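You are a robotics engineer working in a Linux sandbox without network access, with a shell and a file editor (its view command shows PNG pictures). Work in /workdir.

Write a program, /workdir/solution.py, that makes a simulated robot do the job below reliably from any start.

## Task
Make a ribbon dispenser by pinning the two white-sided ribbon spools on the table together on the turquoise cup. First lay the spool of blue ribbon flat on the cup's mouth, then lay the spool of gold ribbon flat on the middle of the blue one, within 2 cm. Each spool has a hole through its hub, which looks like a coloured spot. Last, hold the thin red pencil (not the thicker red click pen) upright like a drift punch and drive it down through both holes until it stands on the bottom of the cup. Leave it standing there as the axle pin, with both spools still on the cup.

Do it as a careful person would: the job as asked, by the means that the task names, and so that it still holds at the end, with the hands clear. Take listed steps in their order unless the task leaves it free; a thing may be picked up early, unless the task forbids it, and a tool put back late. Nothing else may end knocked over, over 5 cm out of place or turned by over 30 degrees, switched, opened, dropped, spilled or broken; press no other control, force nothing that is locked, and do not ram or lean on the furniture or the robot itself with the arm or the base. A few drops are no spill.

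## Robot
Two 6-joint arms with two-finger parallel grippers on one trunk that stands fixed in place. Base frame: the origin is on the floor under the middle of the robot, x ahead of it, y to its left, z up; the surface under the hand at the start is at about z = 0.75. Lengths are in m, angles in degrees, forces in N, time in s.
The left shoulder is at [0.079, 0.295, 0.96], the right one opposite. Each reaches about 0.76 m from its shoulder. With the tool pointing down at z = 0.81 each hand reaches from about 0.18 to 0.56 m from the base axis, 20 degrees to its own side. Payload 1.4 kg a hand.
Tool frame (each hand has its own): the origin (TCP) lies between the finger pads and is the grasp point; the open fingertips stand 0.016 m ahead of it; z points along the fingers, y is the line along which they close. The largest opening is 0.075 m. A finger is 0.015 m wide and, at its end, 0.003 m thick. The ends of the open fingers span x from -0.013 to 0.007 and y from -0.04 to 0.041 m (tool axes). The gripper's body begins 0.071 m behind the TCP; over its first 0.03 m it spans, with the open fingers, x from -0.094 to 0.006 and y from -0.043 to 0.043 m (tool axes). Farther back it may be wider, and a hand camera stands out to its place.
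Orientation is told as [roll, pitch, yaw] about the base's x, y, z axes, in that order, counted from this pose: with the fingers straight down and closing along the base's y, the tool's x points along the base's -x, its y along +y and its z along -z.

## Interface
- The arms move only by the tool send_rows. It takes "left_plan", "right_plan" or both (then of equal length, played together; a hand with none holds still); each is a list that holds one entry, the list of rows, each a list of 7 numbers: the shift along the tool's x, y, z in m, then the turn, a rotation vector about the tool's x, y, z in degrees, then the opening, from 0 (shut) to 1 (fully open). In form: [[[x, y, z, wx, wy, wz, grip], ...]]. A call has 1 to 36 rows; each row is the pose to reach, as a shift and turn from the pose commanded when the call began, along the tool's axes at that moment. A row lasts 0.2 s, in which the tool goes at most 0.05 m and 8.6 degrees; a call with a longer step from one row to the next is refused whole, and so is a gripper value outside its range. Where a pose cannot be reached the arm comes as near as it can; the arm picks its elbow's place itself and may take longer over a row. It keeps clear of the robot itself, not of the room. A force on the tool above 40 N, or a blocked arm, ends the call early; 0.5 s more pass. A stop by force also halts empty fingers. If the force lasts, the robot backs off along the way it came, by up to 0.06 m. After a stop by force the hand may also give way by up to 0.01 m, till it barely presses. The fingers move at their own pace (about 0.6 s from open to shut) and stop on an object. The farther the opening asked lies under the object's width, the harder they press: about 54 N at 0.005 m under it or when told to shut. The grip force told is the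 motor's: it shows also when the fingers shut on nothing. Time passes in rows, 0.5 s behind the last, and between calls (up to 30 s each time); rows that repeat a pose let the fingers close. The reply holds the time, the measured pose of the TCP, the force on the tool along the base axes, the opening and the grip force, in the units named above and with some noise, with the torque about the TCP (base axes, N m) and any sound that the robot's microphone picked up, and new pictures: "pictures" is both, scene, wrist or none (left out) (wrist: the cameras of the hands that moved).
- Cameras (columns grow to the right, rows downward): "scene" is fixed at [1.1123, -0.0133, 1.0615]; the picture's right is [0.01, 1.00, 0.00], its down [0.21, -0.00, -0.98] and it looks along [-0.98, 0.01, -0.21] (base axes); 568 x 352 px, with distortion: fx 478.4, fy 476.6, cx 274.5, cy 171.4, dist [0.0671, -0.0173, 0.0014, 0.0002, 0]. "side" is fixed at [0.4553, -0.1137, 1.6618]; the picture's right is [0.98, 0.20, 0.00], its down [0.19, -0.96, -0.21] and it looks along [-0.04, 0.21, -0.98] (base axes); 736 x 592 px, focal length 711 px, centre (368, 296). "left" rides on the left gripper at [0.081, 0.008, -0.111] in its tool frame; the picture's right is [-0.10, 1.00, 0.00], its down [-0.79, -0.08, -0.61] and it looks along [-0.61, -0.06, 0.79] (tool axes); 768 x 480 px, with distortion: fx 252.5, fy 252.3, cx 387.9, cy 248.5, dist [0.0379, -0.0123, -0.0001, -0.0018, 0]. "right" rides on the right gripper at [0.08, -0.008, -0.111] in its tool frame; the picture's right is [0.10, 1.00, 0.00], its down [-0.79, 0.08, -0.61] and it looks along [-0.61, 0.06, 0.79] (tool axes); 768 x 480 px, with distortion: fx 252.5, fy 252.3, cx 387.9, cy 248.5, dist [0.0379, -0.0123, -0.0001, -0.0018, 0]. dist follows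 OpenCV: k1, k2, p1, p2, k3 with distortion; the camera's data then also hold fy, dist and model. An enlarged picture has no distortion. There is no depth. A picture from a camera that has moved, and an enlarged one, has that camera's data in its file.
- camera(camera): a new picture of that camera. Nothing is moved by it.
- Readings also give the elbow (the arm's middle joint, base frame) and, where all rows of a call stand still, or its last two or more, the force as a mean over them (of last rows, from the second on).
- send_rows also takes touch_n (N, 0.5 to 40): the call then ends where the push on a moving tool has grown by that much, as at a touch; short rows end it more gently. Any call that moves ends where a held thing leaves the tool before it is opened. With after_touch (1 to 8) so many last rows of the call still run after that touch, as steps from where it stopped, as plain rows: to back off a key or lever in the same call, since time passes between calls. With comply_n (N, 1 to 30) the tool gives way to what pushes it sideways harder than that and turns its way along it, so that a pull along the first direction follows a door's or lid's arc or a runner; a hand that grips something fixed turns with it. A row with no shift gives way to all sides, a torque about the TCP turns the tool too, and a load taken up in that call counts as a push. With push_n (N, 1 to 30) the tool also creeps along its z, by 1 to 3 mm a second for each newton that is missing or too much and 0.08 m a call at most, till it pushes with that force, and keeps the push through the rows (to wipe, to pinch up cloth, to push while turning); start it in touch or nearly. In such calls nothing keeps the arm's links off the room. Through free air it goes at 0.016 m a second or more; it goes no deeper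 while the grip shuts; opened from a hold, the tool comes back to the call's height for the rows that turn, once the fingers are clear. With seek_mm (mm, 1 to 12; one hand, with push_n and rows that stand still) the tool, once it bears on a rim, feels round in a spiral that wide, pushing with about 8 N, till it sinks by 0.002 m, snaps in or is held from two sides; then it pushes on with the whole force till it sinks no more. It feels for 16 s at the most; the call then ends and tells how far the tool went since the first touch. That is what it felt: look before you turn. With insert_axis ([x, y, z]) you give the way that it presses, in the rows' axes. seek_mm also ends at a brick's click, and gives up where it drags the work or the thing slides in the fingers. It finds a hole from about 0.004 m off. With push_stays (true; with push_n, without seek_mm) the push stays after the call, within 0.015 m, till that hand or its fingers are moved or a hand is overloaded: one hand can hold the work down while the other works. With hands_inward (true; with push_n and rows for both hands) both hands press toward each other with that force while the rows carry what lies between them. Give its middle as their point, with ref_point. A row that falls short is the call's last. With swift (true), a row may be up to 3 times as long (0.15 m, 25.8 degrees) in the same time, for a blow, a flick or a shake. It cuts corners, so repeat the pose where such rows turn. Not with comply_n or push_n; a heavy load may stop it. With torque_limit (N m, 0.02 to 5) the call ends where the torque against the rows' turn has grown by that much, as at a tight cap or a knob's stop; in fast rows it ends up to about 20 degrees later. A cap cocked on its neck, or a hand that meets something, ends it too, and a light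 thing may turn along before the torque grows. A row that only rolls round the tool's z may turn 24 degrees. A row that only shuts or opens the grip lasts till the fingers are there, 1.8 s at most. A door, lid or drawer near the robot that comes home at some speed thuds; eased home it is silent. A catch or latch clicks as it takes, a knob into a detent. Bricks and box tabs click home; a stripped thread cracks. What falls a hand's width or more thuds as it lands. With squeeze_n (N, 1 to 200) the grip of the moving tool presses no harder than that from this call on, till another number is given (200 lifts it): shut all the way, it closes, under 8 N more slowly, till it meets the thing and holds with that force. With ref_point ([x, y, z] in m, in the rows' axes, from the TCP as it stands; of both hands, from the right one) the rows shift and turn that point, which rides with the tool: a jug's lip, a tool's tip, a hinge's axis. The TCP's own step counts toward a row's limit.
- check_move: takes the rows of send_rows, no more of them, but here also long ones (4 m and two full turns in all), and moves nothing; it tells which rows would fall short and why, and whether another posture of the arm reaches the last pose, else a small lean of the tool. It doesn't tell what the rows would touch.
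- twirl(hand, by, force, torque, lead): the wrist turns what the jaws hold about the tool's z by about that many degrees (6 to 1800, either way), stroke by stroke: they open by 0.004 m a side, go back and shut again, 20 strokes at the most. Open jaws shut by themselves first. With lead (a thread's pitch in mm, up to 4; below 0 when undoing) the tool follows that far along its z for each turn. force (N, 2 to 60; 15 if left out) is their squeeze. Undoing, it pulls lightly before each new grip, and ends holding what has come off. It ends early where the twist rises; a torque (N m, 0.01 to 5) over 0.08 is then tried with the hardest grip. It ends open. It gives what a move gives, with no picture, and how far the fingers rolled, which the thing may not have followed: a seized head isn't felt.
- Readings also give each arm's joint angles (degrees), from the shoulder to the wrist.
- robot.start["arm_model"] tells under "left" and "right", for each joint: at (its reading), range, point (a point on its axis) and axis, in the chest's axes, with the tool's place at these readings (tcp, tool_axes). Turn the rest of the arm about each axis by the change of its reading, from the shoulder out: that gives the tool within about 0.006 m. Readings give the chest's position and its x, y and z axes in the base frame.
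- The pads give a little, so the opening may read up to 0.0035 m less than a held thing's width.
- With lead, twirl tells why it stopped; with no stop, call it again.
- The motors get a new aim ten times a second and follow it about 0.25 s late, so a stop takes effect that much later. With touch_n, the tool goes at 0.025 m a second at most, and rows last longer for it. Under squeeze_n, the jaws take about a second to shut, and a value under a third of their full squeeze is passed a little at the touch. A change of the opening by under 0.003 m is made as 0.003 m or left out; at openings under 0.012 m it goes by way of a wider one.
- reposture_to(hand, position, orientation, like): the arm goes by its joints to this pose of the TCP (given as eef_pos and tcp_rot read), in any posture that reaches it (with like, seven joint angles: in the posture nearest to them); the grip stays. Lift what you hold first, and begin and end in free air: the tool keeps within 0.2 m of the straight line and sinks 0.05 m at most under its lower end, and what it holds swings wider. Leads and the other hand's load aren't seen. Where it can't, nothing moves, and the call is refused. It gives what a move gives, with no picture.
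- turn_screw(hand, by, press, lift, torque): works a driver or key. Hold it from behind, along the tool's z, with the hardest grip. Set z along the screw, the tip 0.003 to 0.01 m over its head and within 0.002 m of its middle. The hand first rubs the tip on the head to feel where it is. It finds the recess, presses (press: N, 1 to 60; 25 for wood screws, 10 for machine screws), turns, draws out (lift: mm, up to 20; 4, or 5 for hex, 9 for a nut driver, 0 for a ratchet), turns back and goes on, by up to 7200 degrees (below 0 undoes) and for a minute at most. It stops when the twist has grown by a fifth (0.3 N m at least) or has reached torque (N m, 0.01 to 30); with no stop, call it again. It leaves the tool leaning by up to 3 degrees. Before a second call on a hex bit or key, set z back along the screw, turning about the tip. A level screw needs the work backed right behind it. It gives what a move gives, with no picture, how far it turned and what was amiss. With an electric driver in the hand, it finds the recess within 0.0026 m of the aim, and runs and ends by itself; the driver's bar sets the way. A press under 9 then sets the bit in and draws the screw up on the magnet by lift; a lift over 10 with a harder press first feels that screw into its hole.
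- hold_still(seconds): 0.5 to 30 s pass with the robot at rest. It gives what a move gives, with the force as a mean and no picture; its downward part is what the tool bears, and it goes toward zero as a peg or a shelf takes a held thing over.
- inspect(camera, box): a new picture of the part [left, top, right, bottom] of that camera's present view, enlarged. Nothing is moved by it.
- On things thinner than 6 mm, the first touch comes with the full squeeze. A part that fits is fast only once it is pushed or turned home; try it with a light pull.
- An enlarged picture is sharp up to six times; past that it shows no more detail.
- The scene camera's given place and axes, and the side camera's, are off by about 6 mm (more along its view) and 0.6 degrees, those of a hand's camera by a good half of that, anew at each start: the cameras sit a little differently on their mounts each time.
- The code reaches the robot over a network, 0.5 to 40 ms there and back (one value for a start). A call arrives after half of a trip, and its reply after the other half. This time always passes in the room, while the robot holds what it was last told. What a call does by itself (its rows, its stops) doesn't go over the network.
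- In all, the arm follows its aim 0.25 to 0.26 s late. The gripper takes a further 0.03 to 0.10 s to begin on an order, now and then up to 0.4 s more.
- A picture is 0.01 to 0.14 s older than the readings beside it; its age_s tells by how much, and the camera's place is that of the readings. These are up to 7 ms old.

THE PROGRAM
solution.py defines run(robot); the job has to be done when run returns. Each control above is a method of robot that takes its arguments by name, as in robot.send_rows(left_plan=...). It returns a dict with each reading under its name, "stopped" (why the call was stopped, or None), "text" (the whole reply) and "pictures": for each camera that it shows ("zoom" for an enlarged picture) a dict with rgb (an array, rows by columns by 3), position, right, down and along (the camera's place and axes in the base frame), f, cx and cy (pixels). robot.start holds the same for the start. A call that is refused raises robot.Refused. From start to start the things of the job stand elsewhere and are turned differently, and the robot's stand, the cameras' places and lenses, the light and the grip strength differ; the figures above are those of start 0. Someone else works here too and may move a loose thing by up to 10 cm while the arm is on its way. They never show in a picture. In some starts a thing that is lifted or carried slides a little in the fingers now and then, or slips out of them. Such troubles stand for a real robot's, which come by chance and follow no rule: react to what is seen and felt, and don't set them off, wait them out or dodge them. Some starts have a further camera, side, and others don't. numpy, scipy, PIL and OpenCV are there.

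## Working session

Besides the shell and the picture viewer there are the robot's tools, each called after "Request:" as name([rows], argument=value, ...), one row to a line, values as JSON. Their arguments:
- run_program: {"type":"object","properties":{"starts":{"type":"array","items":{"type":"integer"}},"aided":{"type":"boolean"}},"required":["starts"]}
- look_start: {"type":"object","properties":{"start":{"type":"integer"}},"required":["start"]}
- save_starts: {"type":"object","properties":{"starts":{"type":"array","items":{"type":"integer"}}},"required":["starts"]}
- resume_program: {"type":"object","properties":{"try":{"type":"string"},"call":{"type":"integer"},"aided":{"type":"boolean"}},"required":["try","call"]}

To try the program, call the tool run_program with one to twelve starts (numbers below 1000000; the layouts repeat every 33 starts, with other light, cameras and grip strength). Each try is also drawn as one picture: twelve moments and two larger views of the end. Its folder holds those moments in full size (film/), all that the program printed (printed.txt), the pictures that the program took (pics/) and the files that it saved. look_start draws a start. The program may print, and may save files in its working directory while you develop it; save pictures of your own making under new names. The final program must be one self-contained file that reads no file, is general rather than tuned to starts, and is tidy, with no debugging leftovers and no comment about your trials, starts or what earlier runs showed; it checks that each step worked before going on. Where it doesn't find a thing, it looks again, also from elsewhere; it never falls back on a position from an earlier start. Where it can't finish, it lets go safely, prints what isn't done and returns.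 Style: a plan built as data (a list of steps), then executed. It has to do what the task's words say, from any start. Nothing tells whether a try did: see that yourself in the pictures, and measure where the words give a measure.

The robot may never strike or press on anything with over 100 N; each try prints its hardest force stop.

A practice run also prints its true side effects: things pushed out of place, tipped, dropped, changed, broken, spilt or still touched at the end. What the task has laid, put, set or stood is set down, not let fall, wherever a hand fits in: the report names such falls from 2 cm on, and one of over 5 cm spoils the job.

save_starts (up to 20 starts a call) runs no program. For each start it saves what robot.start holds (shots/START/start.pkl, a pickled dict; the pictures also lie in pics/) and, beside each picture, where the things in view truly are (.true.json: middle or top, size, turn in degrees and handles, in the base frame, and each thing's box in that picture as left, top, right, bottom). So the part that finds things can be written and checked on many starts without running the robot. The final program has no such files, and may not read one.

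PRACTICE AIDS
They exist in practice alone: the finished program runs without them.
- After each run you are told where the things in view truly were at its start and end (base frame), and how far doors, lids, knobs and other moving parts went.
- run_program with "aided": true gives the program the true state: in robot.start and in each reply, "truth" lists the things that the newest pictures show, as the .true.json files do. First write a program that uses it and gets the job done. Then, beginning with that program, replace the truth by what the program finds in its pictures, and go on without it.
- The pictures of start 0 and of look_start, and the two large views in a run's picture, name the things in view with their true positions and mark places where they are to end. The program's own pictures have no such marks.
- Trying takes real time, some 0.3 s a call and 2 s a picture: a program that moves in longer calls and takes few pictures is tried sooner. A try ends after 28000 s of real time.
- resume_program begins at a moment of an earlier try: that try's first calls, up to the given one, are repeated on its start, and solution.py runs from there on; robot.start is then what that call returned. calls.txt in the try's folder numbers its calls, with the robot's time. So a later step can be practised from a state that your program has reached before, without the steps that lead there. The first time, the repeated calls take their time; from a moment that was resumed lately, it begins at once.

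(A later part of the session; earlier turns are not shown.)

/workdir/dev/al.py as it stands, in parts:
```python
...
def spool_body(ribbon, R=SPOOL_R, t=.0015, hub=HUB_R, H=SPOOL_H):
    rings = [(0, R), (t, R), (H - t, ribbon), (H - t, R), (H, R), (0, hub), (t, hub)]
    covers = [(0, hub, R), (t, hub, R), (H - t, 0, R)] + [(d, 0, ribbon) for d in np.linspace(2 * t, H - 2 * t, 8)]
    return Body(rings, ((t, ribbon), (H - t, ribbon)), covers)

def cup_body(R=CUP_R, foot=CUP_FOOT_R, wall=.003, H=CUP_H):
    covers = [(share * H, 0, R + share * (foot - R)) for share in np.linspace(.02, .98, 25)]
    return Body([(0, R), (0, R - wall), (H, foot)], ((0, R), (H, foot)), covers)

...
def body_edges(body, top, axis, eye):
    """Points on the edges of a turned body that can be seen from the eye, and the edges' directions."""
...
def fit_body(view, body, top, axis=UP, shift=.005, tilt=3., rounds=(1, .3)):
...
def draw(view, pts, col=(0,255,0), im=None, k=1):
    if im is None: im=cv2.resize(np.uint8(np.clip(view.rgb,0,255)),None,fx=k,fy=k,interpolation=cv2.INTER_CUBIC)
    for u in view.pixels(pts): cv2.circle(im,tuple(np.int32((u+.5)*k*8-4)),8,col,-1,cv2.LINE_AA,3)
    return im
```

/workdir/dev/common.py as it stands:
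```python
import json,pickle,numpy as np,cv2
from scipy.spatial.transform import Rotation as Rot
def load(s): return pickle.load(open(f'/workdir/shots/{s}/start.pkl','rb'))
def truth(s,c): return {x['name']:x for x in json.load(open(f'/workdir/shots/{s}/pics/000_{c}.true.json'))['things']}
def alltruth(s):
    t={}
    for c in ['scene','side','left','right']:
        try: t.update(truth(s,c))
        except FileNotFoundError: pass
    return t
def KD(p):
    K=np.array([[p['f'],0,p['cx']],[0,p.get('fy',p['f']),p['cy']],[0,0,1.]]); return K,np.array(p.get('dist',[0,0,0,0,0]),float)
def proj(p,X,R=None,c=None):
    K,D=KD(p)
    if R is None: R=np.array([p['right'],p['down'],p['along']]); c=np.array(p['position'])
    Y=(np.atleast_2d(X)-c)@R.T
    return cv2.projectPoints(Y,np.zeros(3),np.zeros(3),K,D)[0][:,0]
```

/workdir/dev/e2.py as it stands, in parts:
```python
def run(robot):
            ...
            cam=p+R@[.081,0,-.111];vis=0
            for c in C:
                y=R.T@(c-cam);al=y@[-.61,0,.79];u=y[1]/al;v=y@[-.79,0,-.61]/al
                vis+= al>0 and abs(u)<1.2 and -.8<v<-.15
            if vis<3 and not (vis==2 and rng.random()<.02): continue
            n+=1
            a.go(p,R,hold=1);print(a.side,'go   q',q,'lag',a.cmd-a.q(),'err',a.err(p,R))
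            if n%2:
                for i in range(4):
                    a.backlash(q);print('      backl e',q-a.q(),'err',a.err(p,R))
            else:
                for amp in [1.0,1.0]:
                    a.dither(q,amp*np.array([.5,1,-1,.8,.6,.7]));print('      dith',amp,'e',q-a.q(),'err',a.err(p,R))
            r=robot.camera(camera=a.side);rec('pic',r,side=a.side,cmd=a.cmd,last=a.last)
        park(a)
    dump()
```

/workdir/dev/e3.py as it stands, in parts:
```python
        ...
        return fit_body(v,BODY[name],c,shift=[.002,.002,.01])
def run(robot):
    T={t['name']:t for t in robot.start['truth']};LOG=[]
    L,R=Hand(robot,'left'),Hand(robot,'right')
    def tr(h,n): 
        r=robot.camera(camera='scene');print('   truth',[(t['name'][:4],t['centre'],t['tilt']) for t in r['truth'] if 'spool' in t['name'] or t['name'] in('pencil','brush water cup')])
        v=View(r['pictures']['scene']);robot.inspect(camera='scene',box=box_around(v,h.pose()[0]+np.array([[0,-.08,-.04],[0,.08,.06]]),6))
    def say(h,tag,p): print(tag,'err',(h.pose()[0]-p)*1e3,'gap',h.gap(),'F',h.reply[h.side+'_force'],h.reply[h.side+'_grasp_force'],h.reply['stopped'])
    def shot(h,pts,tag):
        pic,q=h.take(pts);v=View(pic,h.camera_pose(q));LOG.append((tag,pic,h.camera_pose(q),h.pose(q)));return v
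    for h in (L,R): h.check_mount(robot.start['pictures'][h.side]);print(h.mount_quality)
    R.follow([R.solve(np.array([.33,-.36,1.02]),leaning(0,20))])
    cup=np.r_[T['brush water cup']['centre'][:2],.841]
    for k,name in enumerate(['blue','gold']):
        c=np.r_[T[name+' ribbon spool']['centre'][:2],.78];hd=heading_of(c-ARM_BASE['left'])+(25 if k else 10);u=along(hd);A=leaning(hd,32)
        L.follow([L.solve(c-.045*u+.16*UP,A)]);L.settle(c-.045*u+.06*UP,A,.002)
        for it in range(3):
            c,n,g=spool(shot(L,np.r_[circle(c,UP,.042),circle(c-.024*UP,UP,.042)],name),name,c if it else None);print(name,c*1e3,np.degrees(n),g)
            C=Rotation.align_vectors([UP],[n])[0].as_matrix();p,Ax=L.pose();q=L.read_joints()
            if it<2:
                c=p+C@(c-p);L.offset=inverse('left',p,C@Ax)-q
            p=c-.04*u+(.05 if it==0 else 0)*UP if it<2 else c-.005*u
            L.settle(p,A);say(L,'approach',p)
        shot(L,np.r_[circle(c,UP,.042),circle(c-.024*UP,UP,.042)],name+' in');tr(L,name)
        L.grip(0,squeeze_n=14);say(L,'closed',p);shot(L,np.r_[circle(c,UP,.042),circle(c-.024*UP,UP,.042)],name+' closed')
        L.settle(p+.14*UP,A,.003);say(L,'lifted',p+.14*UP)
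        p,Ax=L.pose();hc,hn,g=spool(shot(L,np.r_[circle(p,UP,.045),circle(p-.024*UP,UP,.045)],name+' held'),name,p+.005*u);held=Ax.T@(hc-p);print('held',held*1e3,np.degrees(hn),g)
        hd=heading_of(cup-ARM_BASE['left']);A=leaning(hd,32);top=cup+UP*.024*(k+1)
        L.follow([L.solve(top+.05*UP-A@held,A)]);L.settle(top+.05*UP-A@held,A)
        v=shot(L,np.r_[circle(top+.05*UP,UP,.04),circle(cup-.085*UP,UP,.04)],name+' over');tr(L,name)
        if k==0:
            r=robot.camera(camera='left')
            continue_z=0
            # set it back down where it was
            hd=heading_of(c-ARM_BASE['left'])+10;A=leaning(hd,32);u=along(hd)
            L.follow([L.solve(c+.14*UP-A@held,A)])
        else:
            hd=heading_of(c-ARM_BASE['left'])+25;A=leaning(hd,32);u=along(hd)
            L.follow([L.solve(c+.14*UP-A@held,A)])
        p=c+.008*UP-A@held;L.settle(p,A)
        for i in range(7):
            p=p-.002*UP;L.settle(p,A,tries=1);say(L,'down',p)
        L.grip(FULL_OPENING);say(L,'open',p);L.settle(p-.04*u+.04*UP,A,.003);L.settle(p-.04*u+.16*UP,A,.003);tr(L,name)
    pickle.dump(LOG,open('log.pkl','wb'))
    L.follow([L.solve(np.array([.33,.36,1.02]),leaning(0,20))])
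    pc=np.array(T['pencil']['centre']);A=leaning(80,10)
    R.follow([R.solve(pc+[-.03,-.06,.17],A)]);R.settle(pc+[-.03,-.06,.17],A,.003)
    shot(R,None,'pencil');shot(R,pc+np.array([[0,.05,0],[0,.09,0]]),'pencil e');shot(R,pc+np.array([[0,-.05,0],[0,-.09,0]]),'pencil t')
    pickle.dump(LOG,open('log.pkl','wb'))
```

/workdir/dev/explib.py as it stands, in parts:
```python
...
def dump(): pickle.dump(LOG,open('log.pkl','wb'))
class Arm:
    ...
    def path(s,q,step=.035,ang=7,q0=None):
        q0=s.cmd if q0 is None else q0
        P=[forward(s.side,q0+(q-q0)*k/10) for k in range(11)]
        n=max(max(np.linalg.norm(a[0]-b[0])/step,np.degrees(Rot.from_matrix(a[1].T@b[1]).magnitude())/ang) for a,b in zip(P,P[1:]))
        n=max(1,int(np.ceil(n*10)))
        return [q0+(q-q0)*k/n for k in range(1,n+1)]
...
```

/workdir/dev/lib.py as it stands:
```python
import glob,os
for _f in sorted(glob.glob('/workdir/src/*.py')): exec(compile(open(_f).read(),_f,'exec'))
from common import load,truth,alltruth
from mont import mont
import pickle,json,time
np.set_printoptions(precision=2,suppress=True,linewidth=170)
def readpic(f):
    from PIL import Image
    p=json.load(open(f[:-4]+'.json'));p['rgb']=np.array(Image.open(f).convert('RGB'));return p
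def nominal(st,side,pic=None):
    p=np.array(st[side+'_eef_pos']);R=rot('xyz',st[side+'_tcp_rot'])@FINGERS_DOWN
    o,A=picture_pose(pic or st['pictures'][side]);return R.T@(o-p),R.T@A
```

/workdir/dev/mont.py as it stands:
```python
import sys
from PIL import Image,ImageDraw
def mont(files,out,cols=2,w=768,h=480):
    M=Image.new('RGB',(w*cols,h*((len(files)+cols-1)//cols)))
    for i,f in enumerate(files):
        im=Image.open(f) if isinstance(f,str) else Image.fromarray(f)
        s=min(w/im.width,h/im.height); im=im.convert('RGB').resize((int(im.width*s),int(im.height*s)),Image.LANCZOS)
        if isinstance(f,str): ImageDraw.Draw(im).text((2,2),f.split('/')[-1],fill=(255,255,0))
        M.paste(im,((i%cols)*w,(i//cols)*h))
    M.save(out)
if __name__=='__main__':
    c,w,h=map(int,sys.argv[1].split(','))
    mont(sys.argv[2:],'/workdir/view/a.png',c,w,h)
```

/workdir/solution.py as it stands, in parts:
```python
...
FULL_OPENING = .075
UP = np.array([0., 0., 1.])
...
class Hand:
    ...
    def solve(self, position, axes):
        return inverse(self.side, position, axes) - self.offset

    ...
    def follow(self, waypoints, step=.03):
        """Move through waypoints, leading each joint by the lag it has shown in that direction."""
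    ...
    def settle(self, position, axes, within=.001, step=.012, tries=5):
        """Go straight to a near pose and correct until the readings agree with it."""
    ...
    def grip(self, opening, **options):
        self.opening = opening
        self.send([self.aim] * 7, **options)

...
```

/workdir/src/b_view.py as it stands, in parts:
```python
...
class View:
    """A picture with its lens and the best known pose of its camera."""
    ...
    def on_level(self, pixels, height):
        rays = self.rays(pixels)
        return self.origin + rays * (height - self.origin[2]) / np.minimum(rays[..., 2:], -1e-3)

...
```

View /workdir/view/a.png

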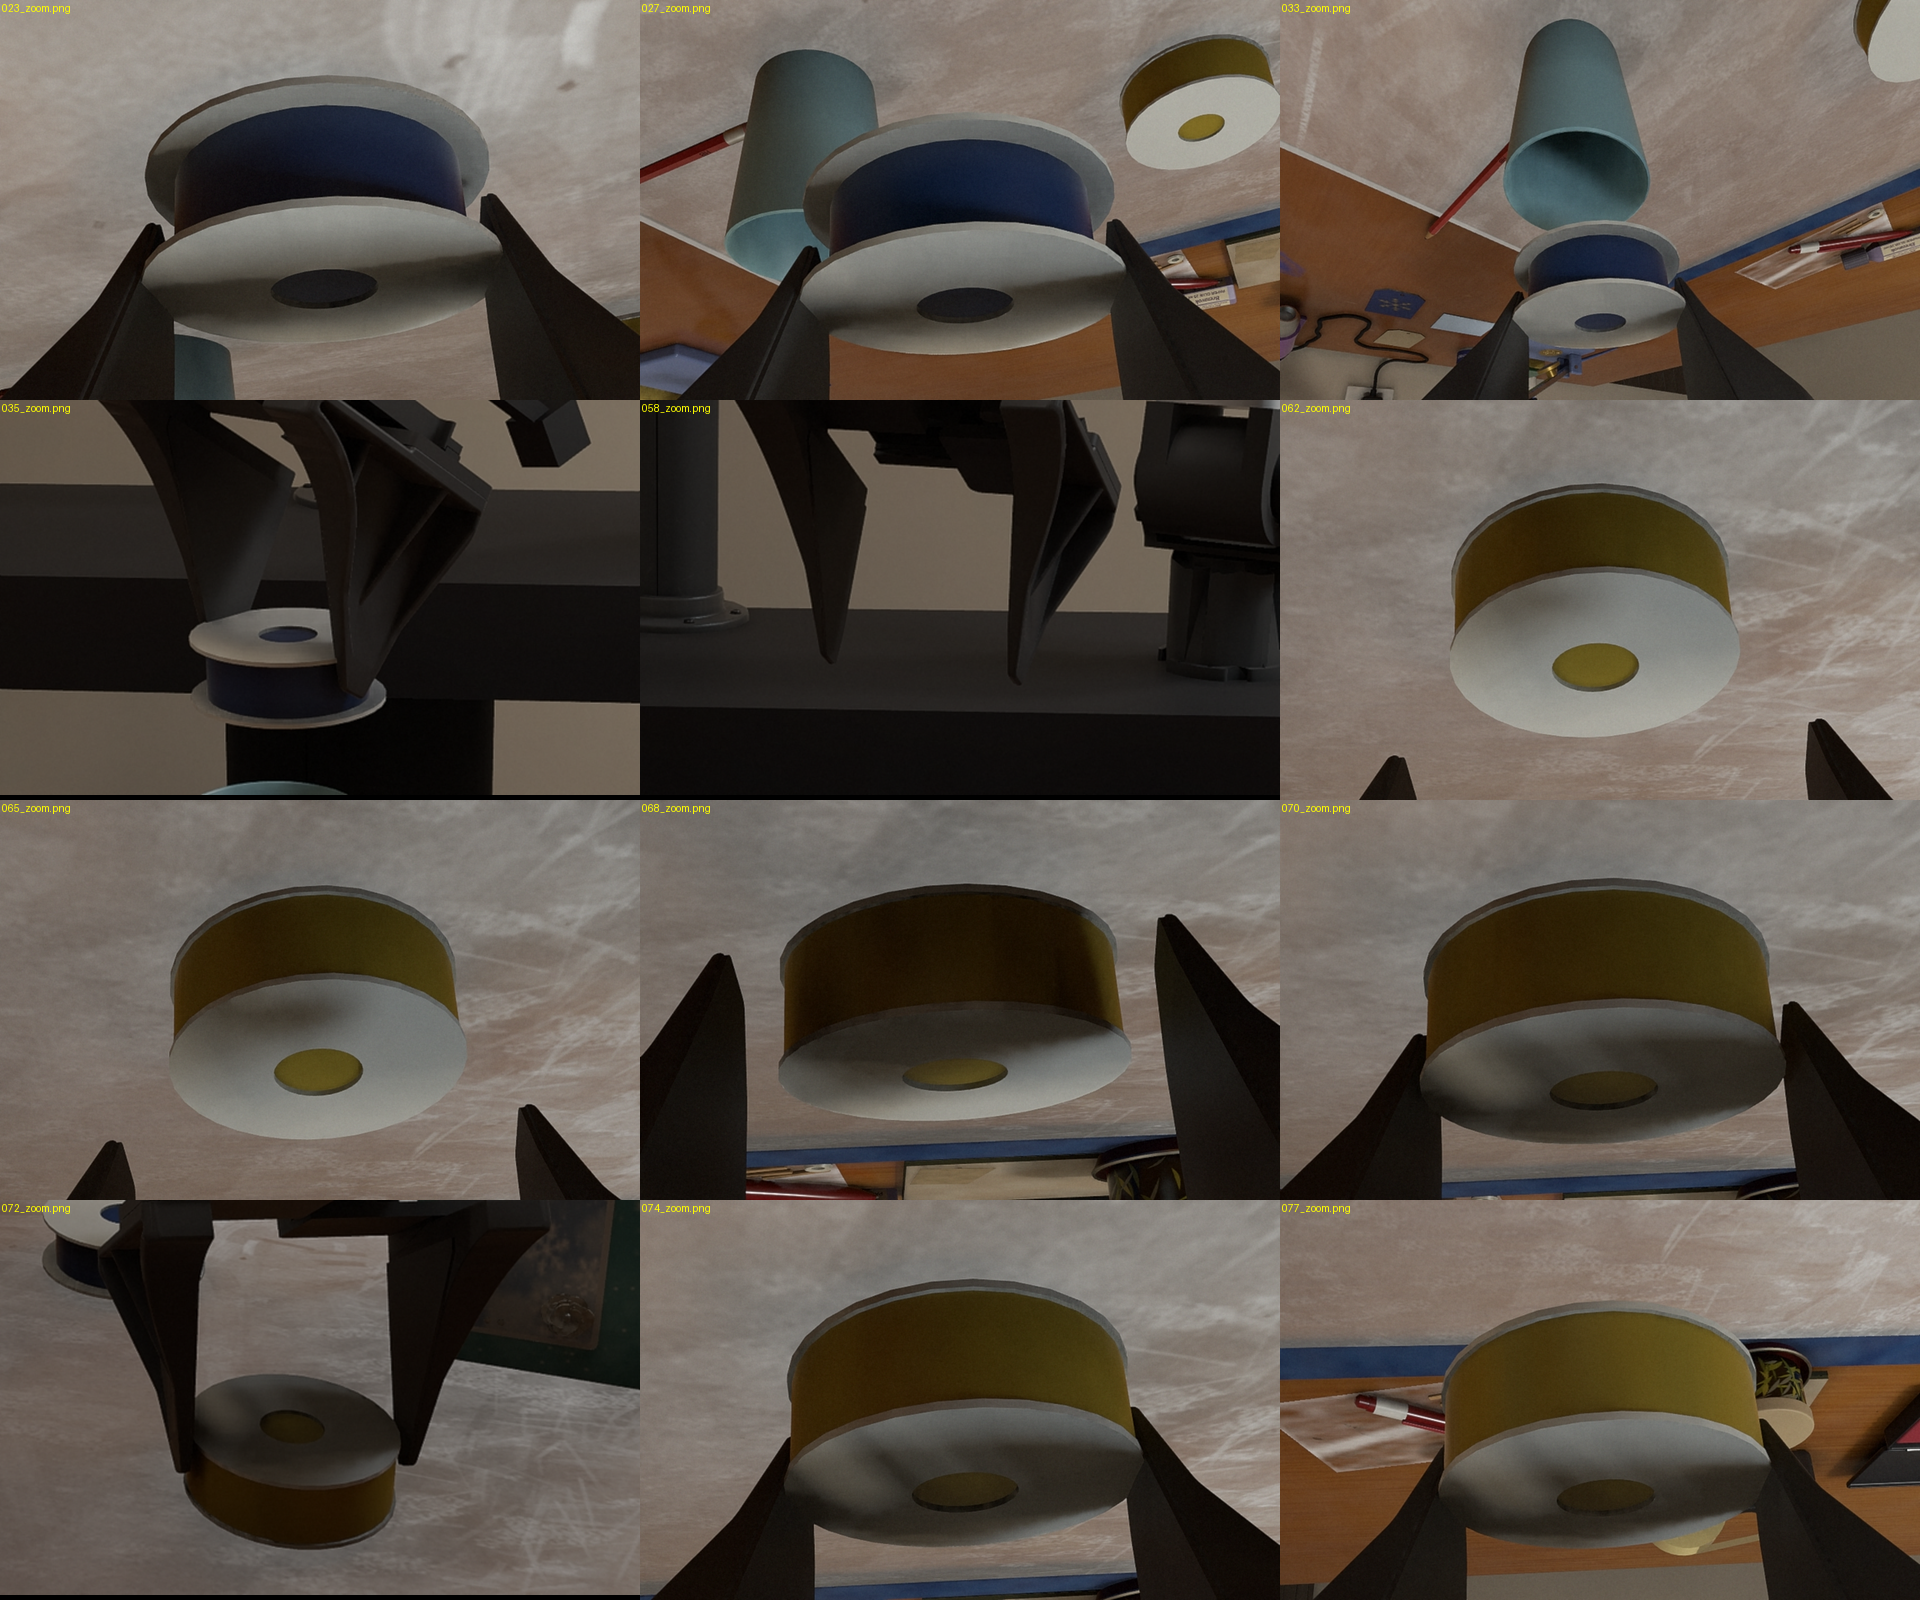

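```bash
cd /workdir; python - <<'E'
s=open('dev/e3.py').read()
s=s.replace("squeeze_n=14","squeeze_n=28").replace("if it<2 else c-.005*u","if it<2 else c-.004*u-.003*UP")
s=s.replace("def run(robot):","def run(robot):\n    try: run2(robot)\n    finally: pickle.dump(LOG,open('log.pkl','wb'))\nLOG=[]\ndef run2(robot):").replace(";LOG=[]","")
s=s.replace("for i in range(7):","for i in range(4):").replace("say(L,'down',p)","i==3 and say(L,'down',p)").replace(";say(L,'approach',p)","")
s=s.replace("        L.follow([L.solve(top+.05*UP-A@held,A)]);L.settle(top+.05*UP-A@held,A)\n","""        try: L.follow([L.solve(top+.05*UP-A@held,A)]);L.settle(top+.05*UP-A@held,A);say(L,'over',top+.05*UP-A@held)
        except Setback as e: print(e);L.grip(FULL_OPENING);continue
""")
s=s.replace("print('   truth',[(t['name'][:4],t['centre'],t['tilt']) for t in r['truth'] if 'spool' in t['name'] or t['name'] in('pencil','brush water cup')])","print('   truth',[(t['centre'],t['tilt']) for t in r['truth'] if t['name']==n+' ribbon spool'])")
open('dev/e3.py','w').write(s)
E
cat src/*.py dev/al.py dev/e3.py > solution.py
```

```text
(no output)
```

Request:
run_program(starts=[17,0], aided=true)

```text
start 17: the program ran to its end; ended at 119 s after 93 calls; force stops 0; side effects: none; picture: runs/009_start17/film.png
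truly, at the start (base frame, m): blue ribbon spool middle [0.37, 0.11, 0.768], turned -176.0 degrees; brush water cup middle [0.45, 0.0, 0.799], turned -90.0 degrees; gold ribbon spool middle [0.545, 0.161, 0.768], turned -114.0 degrees; pencil middle [0.451, -0.12, 0.76], turned -90.0 degrees; water cup top [0.45, 0.0, 0.76], turned -90.0 degrees; purple tasselled tag middle [0.41, 0.305, 0.832], turned -90.0 degrees; pocket album page middle [0.411, 0.3, 0.807], turned to 0.0 degrees (shut 0.0, open 120.0); blue album back cover middle [0.457, 0.268, 0.814], turned to 0.0 degrees (shut 0.0, open 120.0); winter mini album middle [0.416, 0.333, 0.821], turned -90.0 degrees; teal album cover middle [0.379, 0.342, 0.818], turned to -0.0 degrees (shut 0.0, open 150.0); pale blue album page middle [0.444, 0.297, 0.813], turned to 0.0 degrees (shut 0.0, open 120.0); thick yarn strands middle [0.46, 0.345, 0.848], turned to -0.0 degrees (shut 0.0, open 170.0); silver yarn wrap middle [0.479, 0.339, 0.86], turned to 0.0 degrees (shut 0.0, open 170.0); lilac vellum scrap middle [0.336, 0.293, 0.756], its own corners [[0.315, 0.313, 0.756], [0.329, 0.284, 0.756], [0.355, 0.267, 0.756], [0.343, 0.307, 0.756]], 100% lying open; long yarn tassel middle [0.481, 0.333, 0.83], turned to -0.0 degrees (shut 0.0, open 190.0); upper yarn knot middle [0.49, 0.356, 0.86], turned to 0.0 degrees (shut 0.0, open 190.0)
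truly, at the end (base frame, m): blue ribbon spool middle [0.37, 0.112, 0.768], turned -180.0 degrees; brush water cup middle [0.45, 0.0, 0.799], turned -90.0 degrees; gold ribbon spool middle [0.541, 0.161, 0.768], turned -108.0 degrees; pencil middle [0.451, -0.12, 0.76], turned -90.0 degrees; water cup top [0.45, 0.0, 0.76], turned -90.0 degrees; teal album cover middle [0.379, 0.342, 0.818], turned to -0.0 degrees (shut 0.0, open 150.0); thick yarn strands middle [0.46, 0.345, 0.848], turned to -0.0 degrees (shut 0.0, open 170.0); silver yarn wrap middle [0.479, 0.339, 0.86], turned to 0.0 degrees (shut 0.0, open 170.0); purple tasselled tag middle [0.41, 0.305, 0.832], turned -90.0 degrees; winter mini album middle [0.416, 0.333, 0.821], turned -90.0 degrees; upper yarn knot middle [0.49, 0.356, 0.86], turned to 0.0 degrees (shut 0.0, open 190.0); round album tag middle [0.406, 0.379, 0.802], turned to 0.0 degrees (shut 0.0, open 150.0); pocket album page middle [0.411, 0.3, 0.807], turned to 0.0 degrees (shut 0.0, open 120.0); long yarn tassel middle [0.481, 0.333, 0.83], turned to -0.0 degrees (shut 0.0, open 190.0); pale blue album page middle [0.444, 0.297, 0.813], turned to 0.0 degrees (shut 0.0, open 120.0); sheer ribbon end middle [0.509, 0.366, 0.835], its own corners [[0.508, 0.364, 0.856], [0.52, 0.371, 0.818], [0.509, 0.367, 0.815], [0.498, 0.362, 0.852]], 20% lying open
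truly, parts that move: pocket album page turns from 0 (shut) to 120 (open) degrees: 0 at the start, 0 to 0 on the way, 0 at the end; blue album back cover turns from 0 (shut) to 120 (open) degrees: 0 at the start, 0 to 0 on the way, 0 at the end; teal album cover turns from 0 (shut) to 150 (open) degrees: -0 at the start, -0 to -0 on the way, -0 at the end; pale blue album page turns from 0 (shut) to 120 (open) degrees: 0 at the start, 0 to 0 on the way, 0 at the end; thick yarn strands turns from 0 (shut) to 170 (open) degrees: -0 at the start, -0 to -0 on the way, -0 at the end; silver yarn wrap turns from 0 (shut) to 170 (open) degrees: 0 at the start, 0 to 0 on the way, 0 at the end; long yarn tassel turns from 0 (shut) to 190 (open) degrees: -0 at the start, -0 to -0 on the way, -0 at the end; upper yarn knot turns from 0 (shut) to 190 (open) degrees: 0 at the start, 0 to 0 on the way, 0 at the end
0.5609756097560976
0.9634146341463414
blue [371.01 105.03 782.62] [-0.27  2.23 57.25] 0.7798999
blue [370.31 107.13 780.75] [ 0.16  0.03 57.3 ] 0.7800735
blue [370.49 106.45 779.97] [-0.01 -0.03 57.3 ] 0.76890385
   truth [([0.37, 0.11, 0.768], 0)]
closed err [0.97 0.54 0.4 ] gap 0.0652 F [-0.6, 0.5, 1.6] 28.1 None
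lifted err [-0.71  0.5  -1.82] gap 0.0652 F [1.4, 0.3, -1.8] 27.9 None
held [-5.46 -0.56  1.54] [-0.61 -0.03 57.29] 0.5742811
over err [ 0.48  0.6  -0.47] gap 0.0646 F [-0.9, 0.9, -1.0] 23.7 None
   truth [([0.453, 0.006, 0.902], 0)]
down err [-0.67  0.29 -0.45] gap 0.0646 F [-1.7, 0.7, 2.1] 23.7 None
open err [ 0.82 -0.95  0.4 ] gap 0.0745 F [-0.9, -0.7, 1.1] 0.1 None
   truth [([0.37, 0.112, 0.768], 0)]
gold [545.22 158.55 780.52] [-0.41 -0.38 57.29] 0.7328802
gold [544.77 157.79 780.42] [-0.02  0.03 57.3 ] 0.70985967
gold [544.68 157.26 779.55] [ 0.04 -0.05 57.3 ] 0.68609774
   truth [([0.546, 0.161, 0.768], 0)]
closed err [ 0.75  0.2  -0.1 ] gap 0.0677 F [3.0, -1.1, 0.2] 28.3 None
lifted err [-0.56  0.99 -2.49] gap 0.0677 F [0.0, -0.6, -2.6] 27.3 None
held [-5.68  0.22 -0.95] [ 0.49 -0.14 57.29] 0.51975256
over err [ 1.94 -1.55  0.99] gap 0.0676 F [-0.3, 0.2, -1.0] 27.4 None
   truth [([0.456, 0.003, 0.926], 1)]
down err [-0.97 -0.24  0.14] gap 0.0649 F [-2.0, -0.1, 3.0] 28.1 None
open err [-1.78 -0.12 -1.64] gap 0.0749 F [-3.4, 0.9, 1.3] 0.1 None
   truth [([0.541, 0.161, 0.768], 0)]

start 0: the program ran to its end; ended at 125 s after 95 calls; force stops 0; side effects: none; picture: runs/009_start0/film.png
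truly, at the start (base frame, m): blue ribbon spool middle [0.416, 0.178, 0.768], turned 170.0 degrees; brush water cup middle [0.488, 0.023, 0.799], turned -161.0 degrees; gold ribbon spool middle [0.555, 0.146, 0.768], turned 3.0 degrees; pencil middle [0.501, -0.12, 0.76], turned -90.0 degrees; water cup top [0.488, 0.023, 0.76], turned -161.0 degrees; purple tasselled tag middle [0.46, 0.305, 0.832], turned -90.0 degrees; teal album cover middle [0.429, 0.342, 0.818], turned to -0.0 degrees (shut 0.0, open 150.0); winter mini album middle [0.466, 0.333, 0.821], turned -90.0 degrees; pocket album page middle [0.461, 0.3, 0.807], turned to 0.0 degrees (shut 0.0, open 120.0); lilac vellum scrap middle [0.386, 0.293, 0.756], its own corners [[0.365, 0.313, 0.756], [0.379, 0.284, 0.756], [0.405, 0.267, 0.756], [0.393, 0.307, 0.756]], 100% lying open; pale blue album page middle [0.494, 0.297, 0.813], turned to 0.0 degrees (shut 0.0, open 120.0); blue album back cover middle [0.507, 0.268, 0.814], turned to 0.0 degrees (shut 0.0, open 120.0); thick yarn strands middle [0.51, 0.345, 0.848], turned to -0.0 degrees (shut 0.0, open 170.0); silver yarn wrap middle [0.529, 0.339, 0.86], turned to 0.0 degrees (shut 0.0, open 170.0); round album tag middle [0.456, 0.379, 0.802], turned to 0.0 degrees (shut 0.0, open 150.0); long yarn tassel middle [0.531, 0.333, 0.83], turned to -0.0 degrees (shut 0.0, open 190.0)
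truly, at the end (base frame, m): blue ribbon spool middle [0.402, 0.178, 0.768], turned 150.0 degrees; brush water cup middle [0.488, 0.023, 0.799], turned -161.0 degrees; gold ribbon spool middle [0.551, 0.147, 0.768], turned 0.0 degrees; pencil middle [0.501, -0.12, 0.76], turned -90.0 degrees; water cup top [0.488, 0.023, 0.76], turned -161.0 degrees; teal album cover middle [0.429, 0.342, 0.818], turned to 0.0 degrees (shut 0.0, open 150.0); purple tasselled tag middle [0.46, 0.305, 0.832], turned -90.0 degrees; winter mini album middle [0.466, 0.333, 0.821], turned -90.0 degrees; thick yarn strands middle [0.51, 0.346, 0.848], turned to -0.2 degrees (shut 0.0, open 170.0); round album tag middle [0.456, 0.379, 0.802], turned to 0.1 degrees (shut 0.0, open 150.0); silver yarn wrap middle [0.529, 0.339, 0.86], turned to 0.0 degrees (shut 0.0, open 170.0); pocket album page middle [0.461, 0.3, 0.807], turned to -0.0 degrees (shut 0.0, open 120.0); upper yarn knot middle [0.54, 0.356, 0.86], turned to 0.0 degrees (shut 0.0, open 190.0); pale blue album page middle [0.495, 0.296, 0.813], turned to 1.6 degrees (shut 0.0, open 120.0); lilac vellum scrap middle [0.386, 0.293, 0.756], its own corners [[0.365, 0.313, 0.756], [0.379, 0.284, 0.756], [0.405, 0.267, 0.756], [0.393, 0.307, 0.756]], 100% lying open; long yarn tassel middle [0.531, 0.333, 0.83], turned to -0.0 degrees (shut 0.0, open 190.0)
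truly, parts that move: teal album cover turns from 0 (shut) to 150 (open) degrees: -0 at the start, -0 to -0 on the way, 0 at the end; pocket album page turns from 0 (shut) to 120 (open) degrees: 0 at the start, 0 to 0 on the way, -0 at the end; pale blue album page turns from 0 (shut) to 120 (open) degrees: 0 at the start, 0 to 1.6 on the way, 1.6 at the end; blue album back cover turns from 0 (shut) to 120 (open) degrees: 0 at the start, -0.1 to 0 on the way, -0.1 at the end; thick yarn strands turns from 0 (shut) to 170 (open) degrees: -0 at the start, -0.2 to -0 on the way, -0.2 at the end; silver yarn wrap turns from 0 (shut) to 170 (open) degrees: 0 at the start, 0 to 0 on the way, 0 at the end; round album tag turns from 0 (shut) to 150 (open) degrees: 0 at the start, 0 to 0.1 on the way, 0.1 at the end; long yarn tassel turns from 0 (shut) to 190 (open) degrees: -0 at the start, -0 to -0 on the way, -0 at the end
0.6951219512195121
0.9634146341463414
blue [418.53 175.22 779.02] [-0.49 -0.42 57.29] 0.75697637
blue [418.14 174.36 778.7 ] [-0.04 -0.05 57.3 ] 0.743553
blue [418.48 175.   778.28] [ 0.05  0.07 57.3 ] 0.72452104
   truth [([0.417, 0.177, 0.768], 0)]
closed err [0.65 0.01 0.53] gap 0.0694 F [-1.0, 0.6, -0.3] 24.3 None
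lifted err [-1.77  1.02 -0.85] gap 0.0694 F [0.8, 0.0, -2.4] 25.0 None
held [-5.93  0.35  1.31] [ 0.32 -0.16 57.29] 0.5559126
over err [-0.33 -0.02 -0.84] gap 0.0691 F [2.0, -1.9, -0.3] 26.3 None
   truth [([0.482, 0.026, 0.902], 1)]
down err [-1.01  0.44  1.18] gap 0.0645 F [-1.2, -0.2, 2.7] 24.4 None
open err [-0.71  0.24  1.18] gap 0.075 F [-0.7, 0.6, 2.8] 0.0 None
   truth [([0.402, 0.178, 0.768], 0)]
gold [557.7  144.34 778.75] [ 0.18  0.07 57.3 ] 0.71307856
gold [558.39 146.55 779.06] [ 0.02 -0.01 57.3 ] 0.70090663
gold [558.5  146.14 779.4 ] [-0.01  0.03 57.3 ] 0.6547018
   truth [([0.555, 0.146, 0.768], 0)]
closed err [0.26 0.5  0.48] gap 0.0691 F [-4.3, 1.5, 1.3] 24.8 None
lifted err [-0.59  0.02 -0.16] gap 0.0691 F [1.5, -0.8, -1.9] 24.8 None
held [-6.62 -0.16  2.45] [-0.23  0.05 57.3 ] 0.5103283
over err [ 0.22 -0.8   0.08] gap 0.0691 F [5.0, -2.7, 1.5] 24.9 None
   truth [([0.482, 0.025, 0.927], 1)]
down err [0.07 0.03 1.21] gap 0.0691 F [-4.1, 1.6, 1.1] 24.4 None
open err [ 0.07 -0.27  1.51] gap 0.075 F [-0.3, -0.6, 0.7] 0.1 None
   truth [([0.551, 0.147, 0.768], 0)]
```

```bash
cd /workdir; cat > dev/t4.py <<'E'
import sys; sys.path.insert(0,'dev')
from lib import *
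exec(open('dev/al.py').read())
BODY={'blue':spool_body(.0305),'gold':spool_body(.034)}
for r in ['009_start17','009_start0']:
    LOG=pickle.load(open(f'runs/{r}/log.pkl','rb'))
    for tag,pic,cam,(p,A) in LOG:
        if tag.split()[-1] in('in','closed','held','over'):
            v=View(pic,cam);top,ax,q=fit_body(v,BODY[tag[:4]],p+A@[-.005,0,.002])
            print(r,tag,A.T@(top-p)*1e3,np.degrees(ax[:2]),round(q,2))
# dims
LOG=pickle.load(open(f'runs/009_start17/log.pkl','rb'));D={}
for tag,pic,cam,pose in LOG: D.setdefault(tag,(View(pic,cam),pose))
v=D['gold'][0]
for rb in (.033,.0335,.034,.0345,.035,.0355): print('gold',rb,fit_body(v,spool_body(rb),np.array([.545,.1585,.7805]))[2])
v=D['blue'][0]
for kw in [dict(ribbon=x) for x in (.030,.0303,.0306,.031)]+[dict(ribbon=.0305,hub=x) for x in (.0105,.011)]+[dict(ribbon=.0305,t=x) for x in (.0012,.0018)]+[dict(ribbon=.0305,H=x) for x in (.0235,.024,.0245)]: print('blue',kw,fit_body(v,spool_body(**kw),np.array([.371,.105,.7825]))[2])
mont([D[k][0].rgb.astype(np.uint8) for k in ('pencil','pencil e','pencil t','gold over')],'view/a.png',2)
E
python dev/t4.py
```

```text
009_start17 blue in [-4.21 -1.42 -0.21] [-0.01 -0.06] 0.72
009_start17 blue closed [-5.5  -0.15  1.27] [-0.43 -0.16] 0.55
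009_start17 blue held [-5.7  -0.27  1.6 ] [-0.61 -0.03] 0.57
009_start17 blue over [-6.56 -0.07  2.45] [-0.78  0.44] 0.64
009_start17 gold in [-6.61 -0.06 -0.4 ] [ 0.   -0.01] 0.69
009_start17 gold closed [-6.15  0.06 -0.93] [0.17 0.25] 0.52
009_start17 gold held [-6.41  0.29 -0.54] [ 0.47 -0.13] 0.52
009_start17 gold over [-7.94  0.01  1.59] [-0.82  0.38] 0.6
009_start0 blue in [-5.57  1.16 -0.56] [0.02 0.05] 0.66
009_start0 blue closed [-7.    0.04  1.22] [-0.37 -0.07] 0.52
009_start0 blue held [-7.26 -0.09  1.57] [0.17 0.06] 0.55
009_start0 blue over [-6.36 -0.1   1.11] [-0.31  0.61] 0.63
009_start0 gold in [-5.26  1.64 -0.57] [ 0.02 -0.04] 0.64
009_start0 gold closed [-6.93 -0.11  1.66] [-0.28 -0.03] 0.52
009_start0 gold held [-7.03 -0.06  1.77] [-0.25  0.05] 0.51
009_start0 gold over [-7.09 -0.28  2.01] [-0.71  0.7 ] 0.55
gold 0.033 0.7335883
gold 0.0335 0.73521334
gold 0.034 0.7330192
gold 0.0345 0.76173174
gold 0.035 0.86011463
gold 0.0355 0.74525756
blue {'ribbon': 0.03} 0.8532943
blue {'ribbon': 0.0303} 0.801937
blue {'ribbon': 0.0306} 0.77030456
blue {'ribbon': 0.031} 0.76350814
blue {'ribbon': 0.0305, 'hub': 0.0105} 0.7046799
blue {'ribbon': 0.0305, 'hub': 0.011} 0.7721972
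blue {'ribbon': 0.0305, 't': 0.0012} 0.6944466
blue {'ribbon': 0.0305, 't': 0.0018} 0.72345275
blue {'ribbon': 0.0305, 'H': 0.0235} 0.71285456
blue {'ribbon': 0.0305, 'H': 0.024} 0.7793031
blue {'ribbon': 0.0305, 'H': 0.0245} 0.68720615
```

View /workdir/view/a.png

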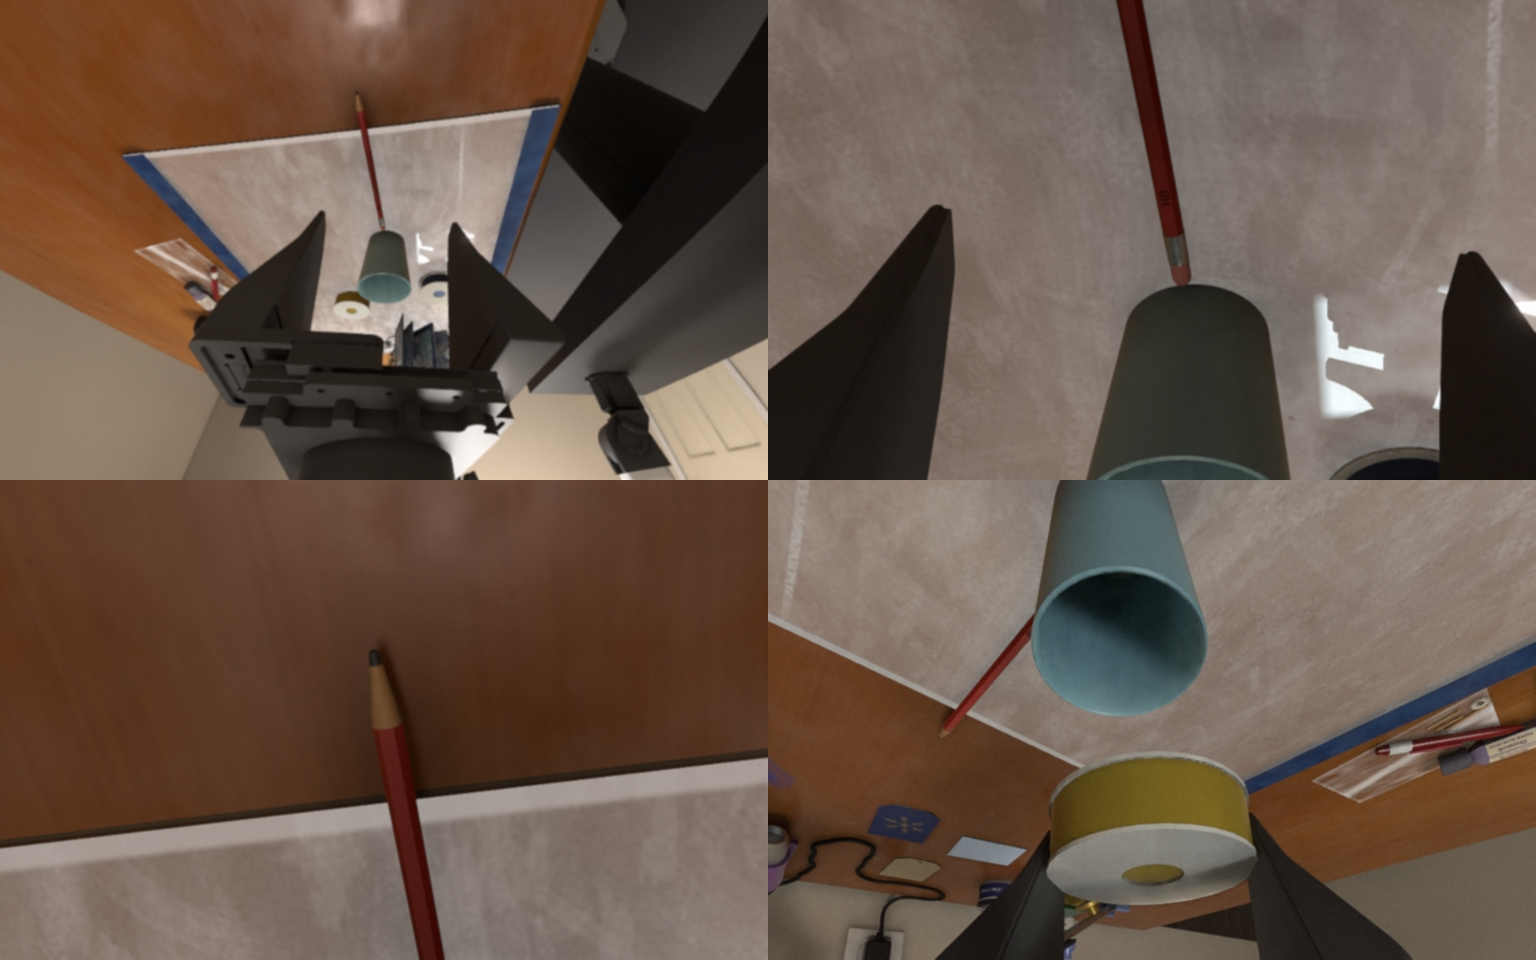

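View /workdir/runs/009_start0/film.png

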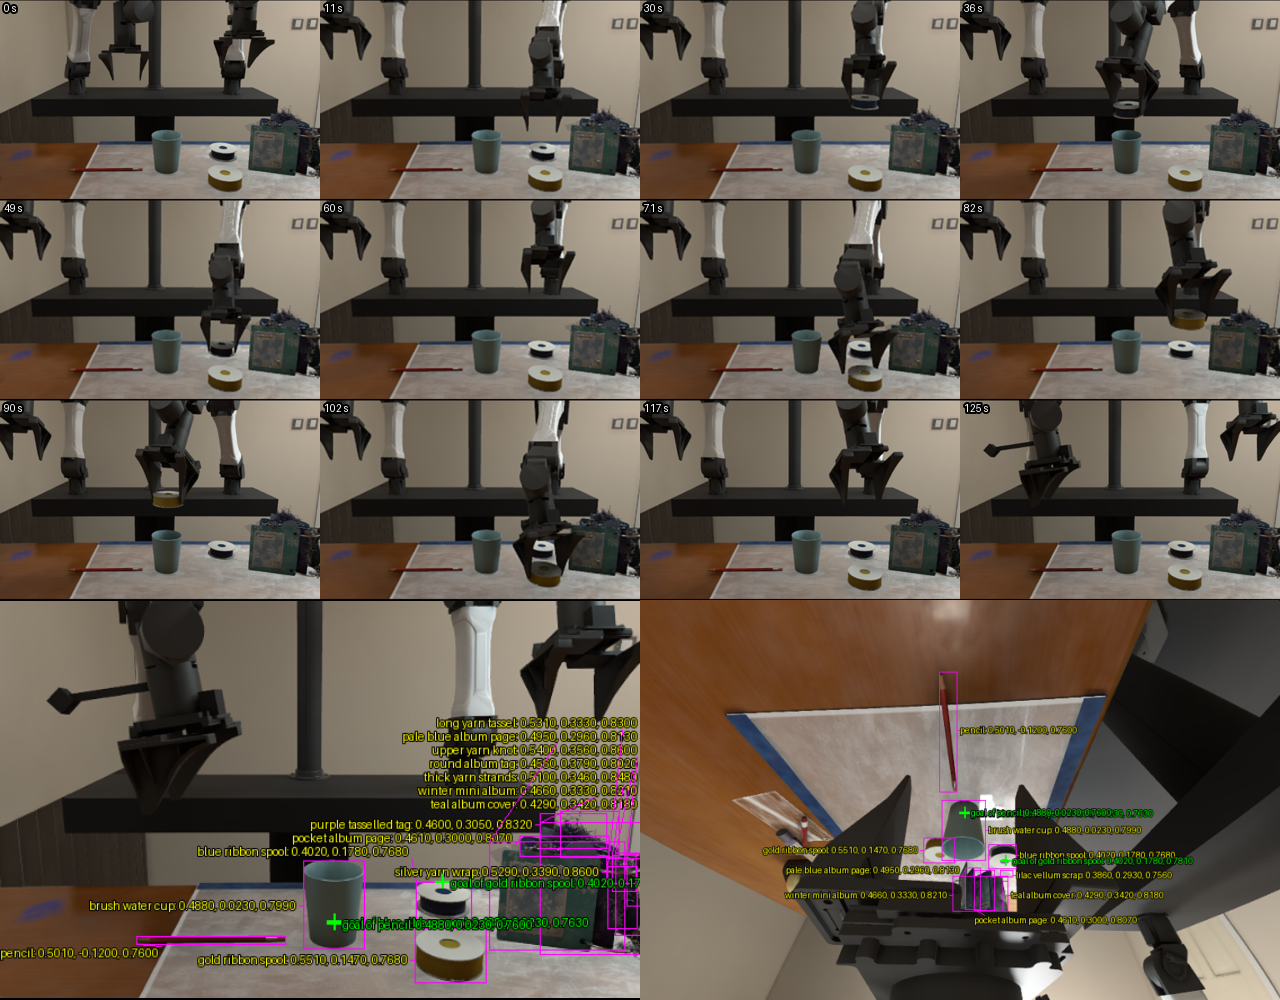

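```bash
cd /workdir
cat > dev/t5.py <<'E'
import sys; sys.path.insert(0,'dev')
from lib import *
exec(open('dev/al.py').read())
V=[];ims=[]
for r,c in [('009_start17',[.45,0,.841]),('009_start0',[.488,.023,.841])]:
    LOG=pickle.load(open(f'runs/{r}/log.pkl','rb'))
    V+=[(View(pic,cam),np.array(c)) for tag,pic,cam,_ in LOG if tag=='blue over']
def q(**kw):
    f=[fit_body(v,cup_body(**kw),c,shift=.006,tilt=1) for v,c in V];print(kw,[(np.round(x[0]*1e3,1).tolist(),np.degrees(x[1][:2]).round(1).tolist(),round(float(x[2]),2)) for x in f]);return f
for R in (.035,.036):
  for foot in (.028,.029,.030,.031): q(R=R,foot=foot,wall=.002)
for wall in (.0015,.002,.0025,.003): f=q(R=.036,foot=.030,wall=wall)
for (v,c),x in zip(V,f): ims.append(draw(v,body_edges(cup_body(R=.036,foot=.030,wall=.002),x[0],x[1],v.origin)[0]))
mont(ims,'view/a.png',2)
LOG=pickle.load(open(f'runs/009_start17/log.pkl','rb'));D={t:View(p,c) for t,p,c,_ in LOG}
for k,px in [('pencil t',[(375,170),(376,185),(388,248),(376,250),(400,247)]),('pencil e',[(408,236),(412,265),(415,286),(399,237),(417,235)])]:
    print(k,D[k].on_level(np.array(px,float),.76)*1e3)
E
python dev/t5.py; python - <<'E'
import json
for t in json.load(open('/workdir/shots/17/pics/000_scene.true.json'))[:6] if isinstance(json.load(open('/workdir/shots/17/pics/000_scene.true.json')),list) else []: print(t)
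E
ls /workdir/shots/17/pics
```

```text
{'R': 0.035, 'foot': 0.028, 'wall': 0.002} [([445.4, -3.1, 845.9], [-0.8, 0.9], 0.62), ([488.9, 22.8, 845.0], [-1.3, 1.1], 0.63)]
{'R': 0.035, 'foot': 0.029, 'wall': 0.002} [([446.3, -4.7, 844.2], [-1.4, 0.3], 0.52), ([489.7, 21.5, 843.7], [-1.9, 0.4], 0.53)]
{'R': 0.035, 'foot': 0.03, 'wall': 0.002} [([446.2, -4.6, 844.7], [-2.2, 0.2], 0.48), ([489.8, 21.4, 843.9], [-2.6, 0.2], 0.49)]
{'R': 0.035, 'foot': 0.031, 'wall': 0.002} [([443.1, -1.7, 849.2], [0.9, 2.6], 0.43), ([486.1, 26.1, 850.0], [-2.5, -1.2], 0.41)]
{'R': 0.036, 'foot': 0.028, 'wall': 0.002} [([447.8, -5.3, 842.5], [0.1, 0.0], 0.68), ([491.4, 21.0, 841.9], [-0.3, 0.4], 0.68)]
{'R': 0.036, 'foot': 0.029, 'wall': 0.002} [([447.6, -5.1, 844.0], [-1.3, 1.3], 0.57), ([492.0, 20.5, 841.3], [-1.0, 0.4], 0.58)]
{'R': 0.036, 'foot': 0.03, 'wall': 0.002} [([447.9, -5.5, 842.8], [0.1, 1.4], 0.48), ([492.7, 19.3, 840.5], [-1.5, -0.3], 0.51)]
{'R': 0.036, 'foot': 0.031, 'wall': 0.002} [([446.5, -3.2, 846.6], [-2.3, 0.4], 0.48), ([492.8, 19.3, 840.5], [-2.1, -0.5], 0.49)]
{'R': 0.036, 'foot': 0.03, 'wall': 0.0015} [([447.4, -5.0, 845.3], [-2.6, 2.5], 0.52), ([491.8, 20.8, 842.3], [-0.4, 1.8], 0.49)]
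{'R': 0.036, 'foot': 0.03, 'wall': 0.002} [([447.9, -5.5, 842.8], [0.1, 1.4], 0.48), ([492.7, 19.3, 840.5], [-1.5, -0.3], 0.51)]
{'R': 0.036, 'foot': 0.03, 'wall': 0.0025} [([448.6, -6.9, 841.2], [-1.2, -0.5], 0.47), ([492.0, 20.3, 841.3], [-1.8, 0.2], 0.49)]
{'R': 0.036, 'foot': 0.03, 'wall': 0.003} [([448.7, -7.0, 841.2], [-1.2, -0.5], 0.46), ([492.7, 19.3, 840.4], [-1.5, -0.4], 0.46)]
pencil t [[ 452.05 -206.41  760.  ]
 [ 452.34 -203.33  760.  ]
 [ 451.71 -189.57  760.  ]
 [ 454.69 -189.34  760.  ]
 [ 448.77 -189.58  760.  ]]
pencil e [[444.87 -52.61 760.  ]
 [444.77 -39.13 760.  ]
 [444.66 -28.88 760.  ]
 [448.   -52.37 760.  ]
 [441.74 -52.86 760.  ]]
000_left.json
000_left.png
000_left.true.json
000_right.json
000_right.png
000_right.true.json
000_scene.json
000_scene.png
000_scene.true.json
000_side.json
000_side.png
000_side.true.json
```

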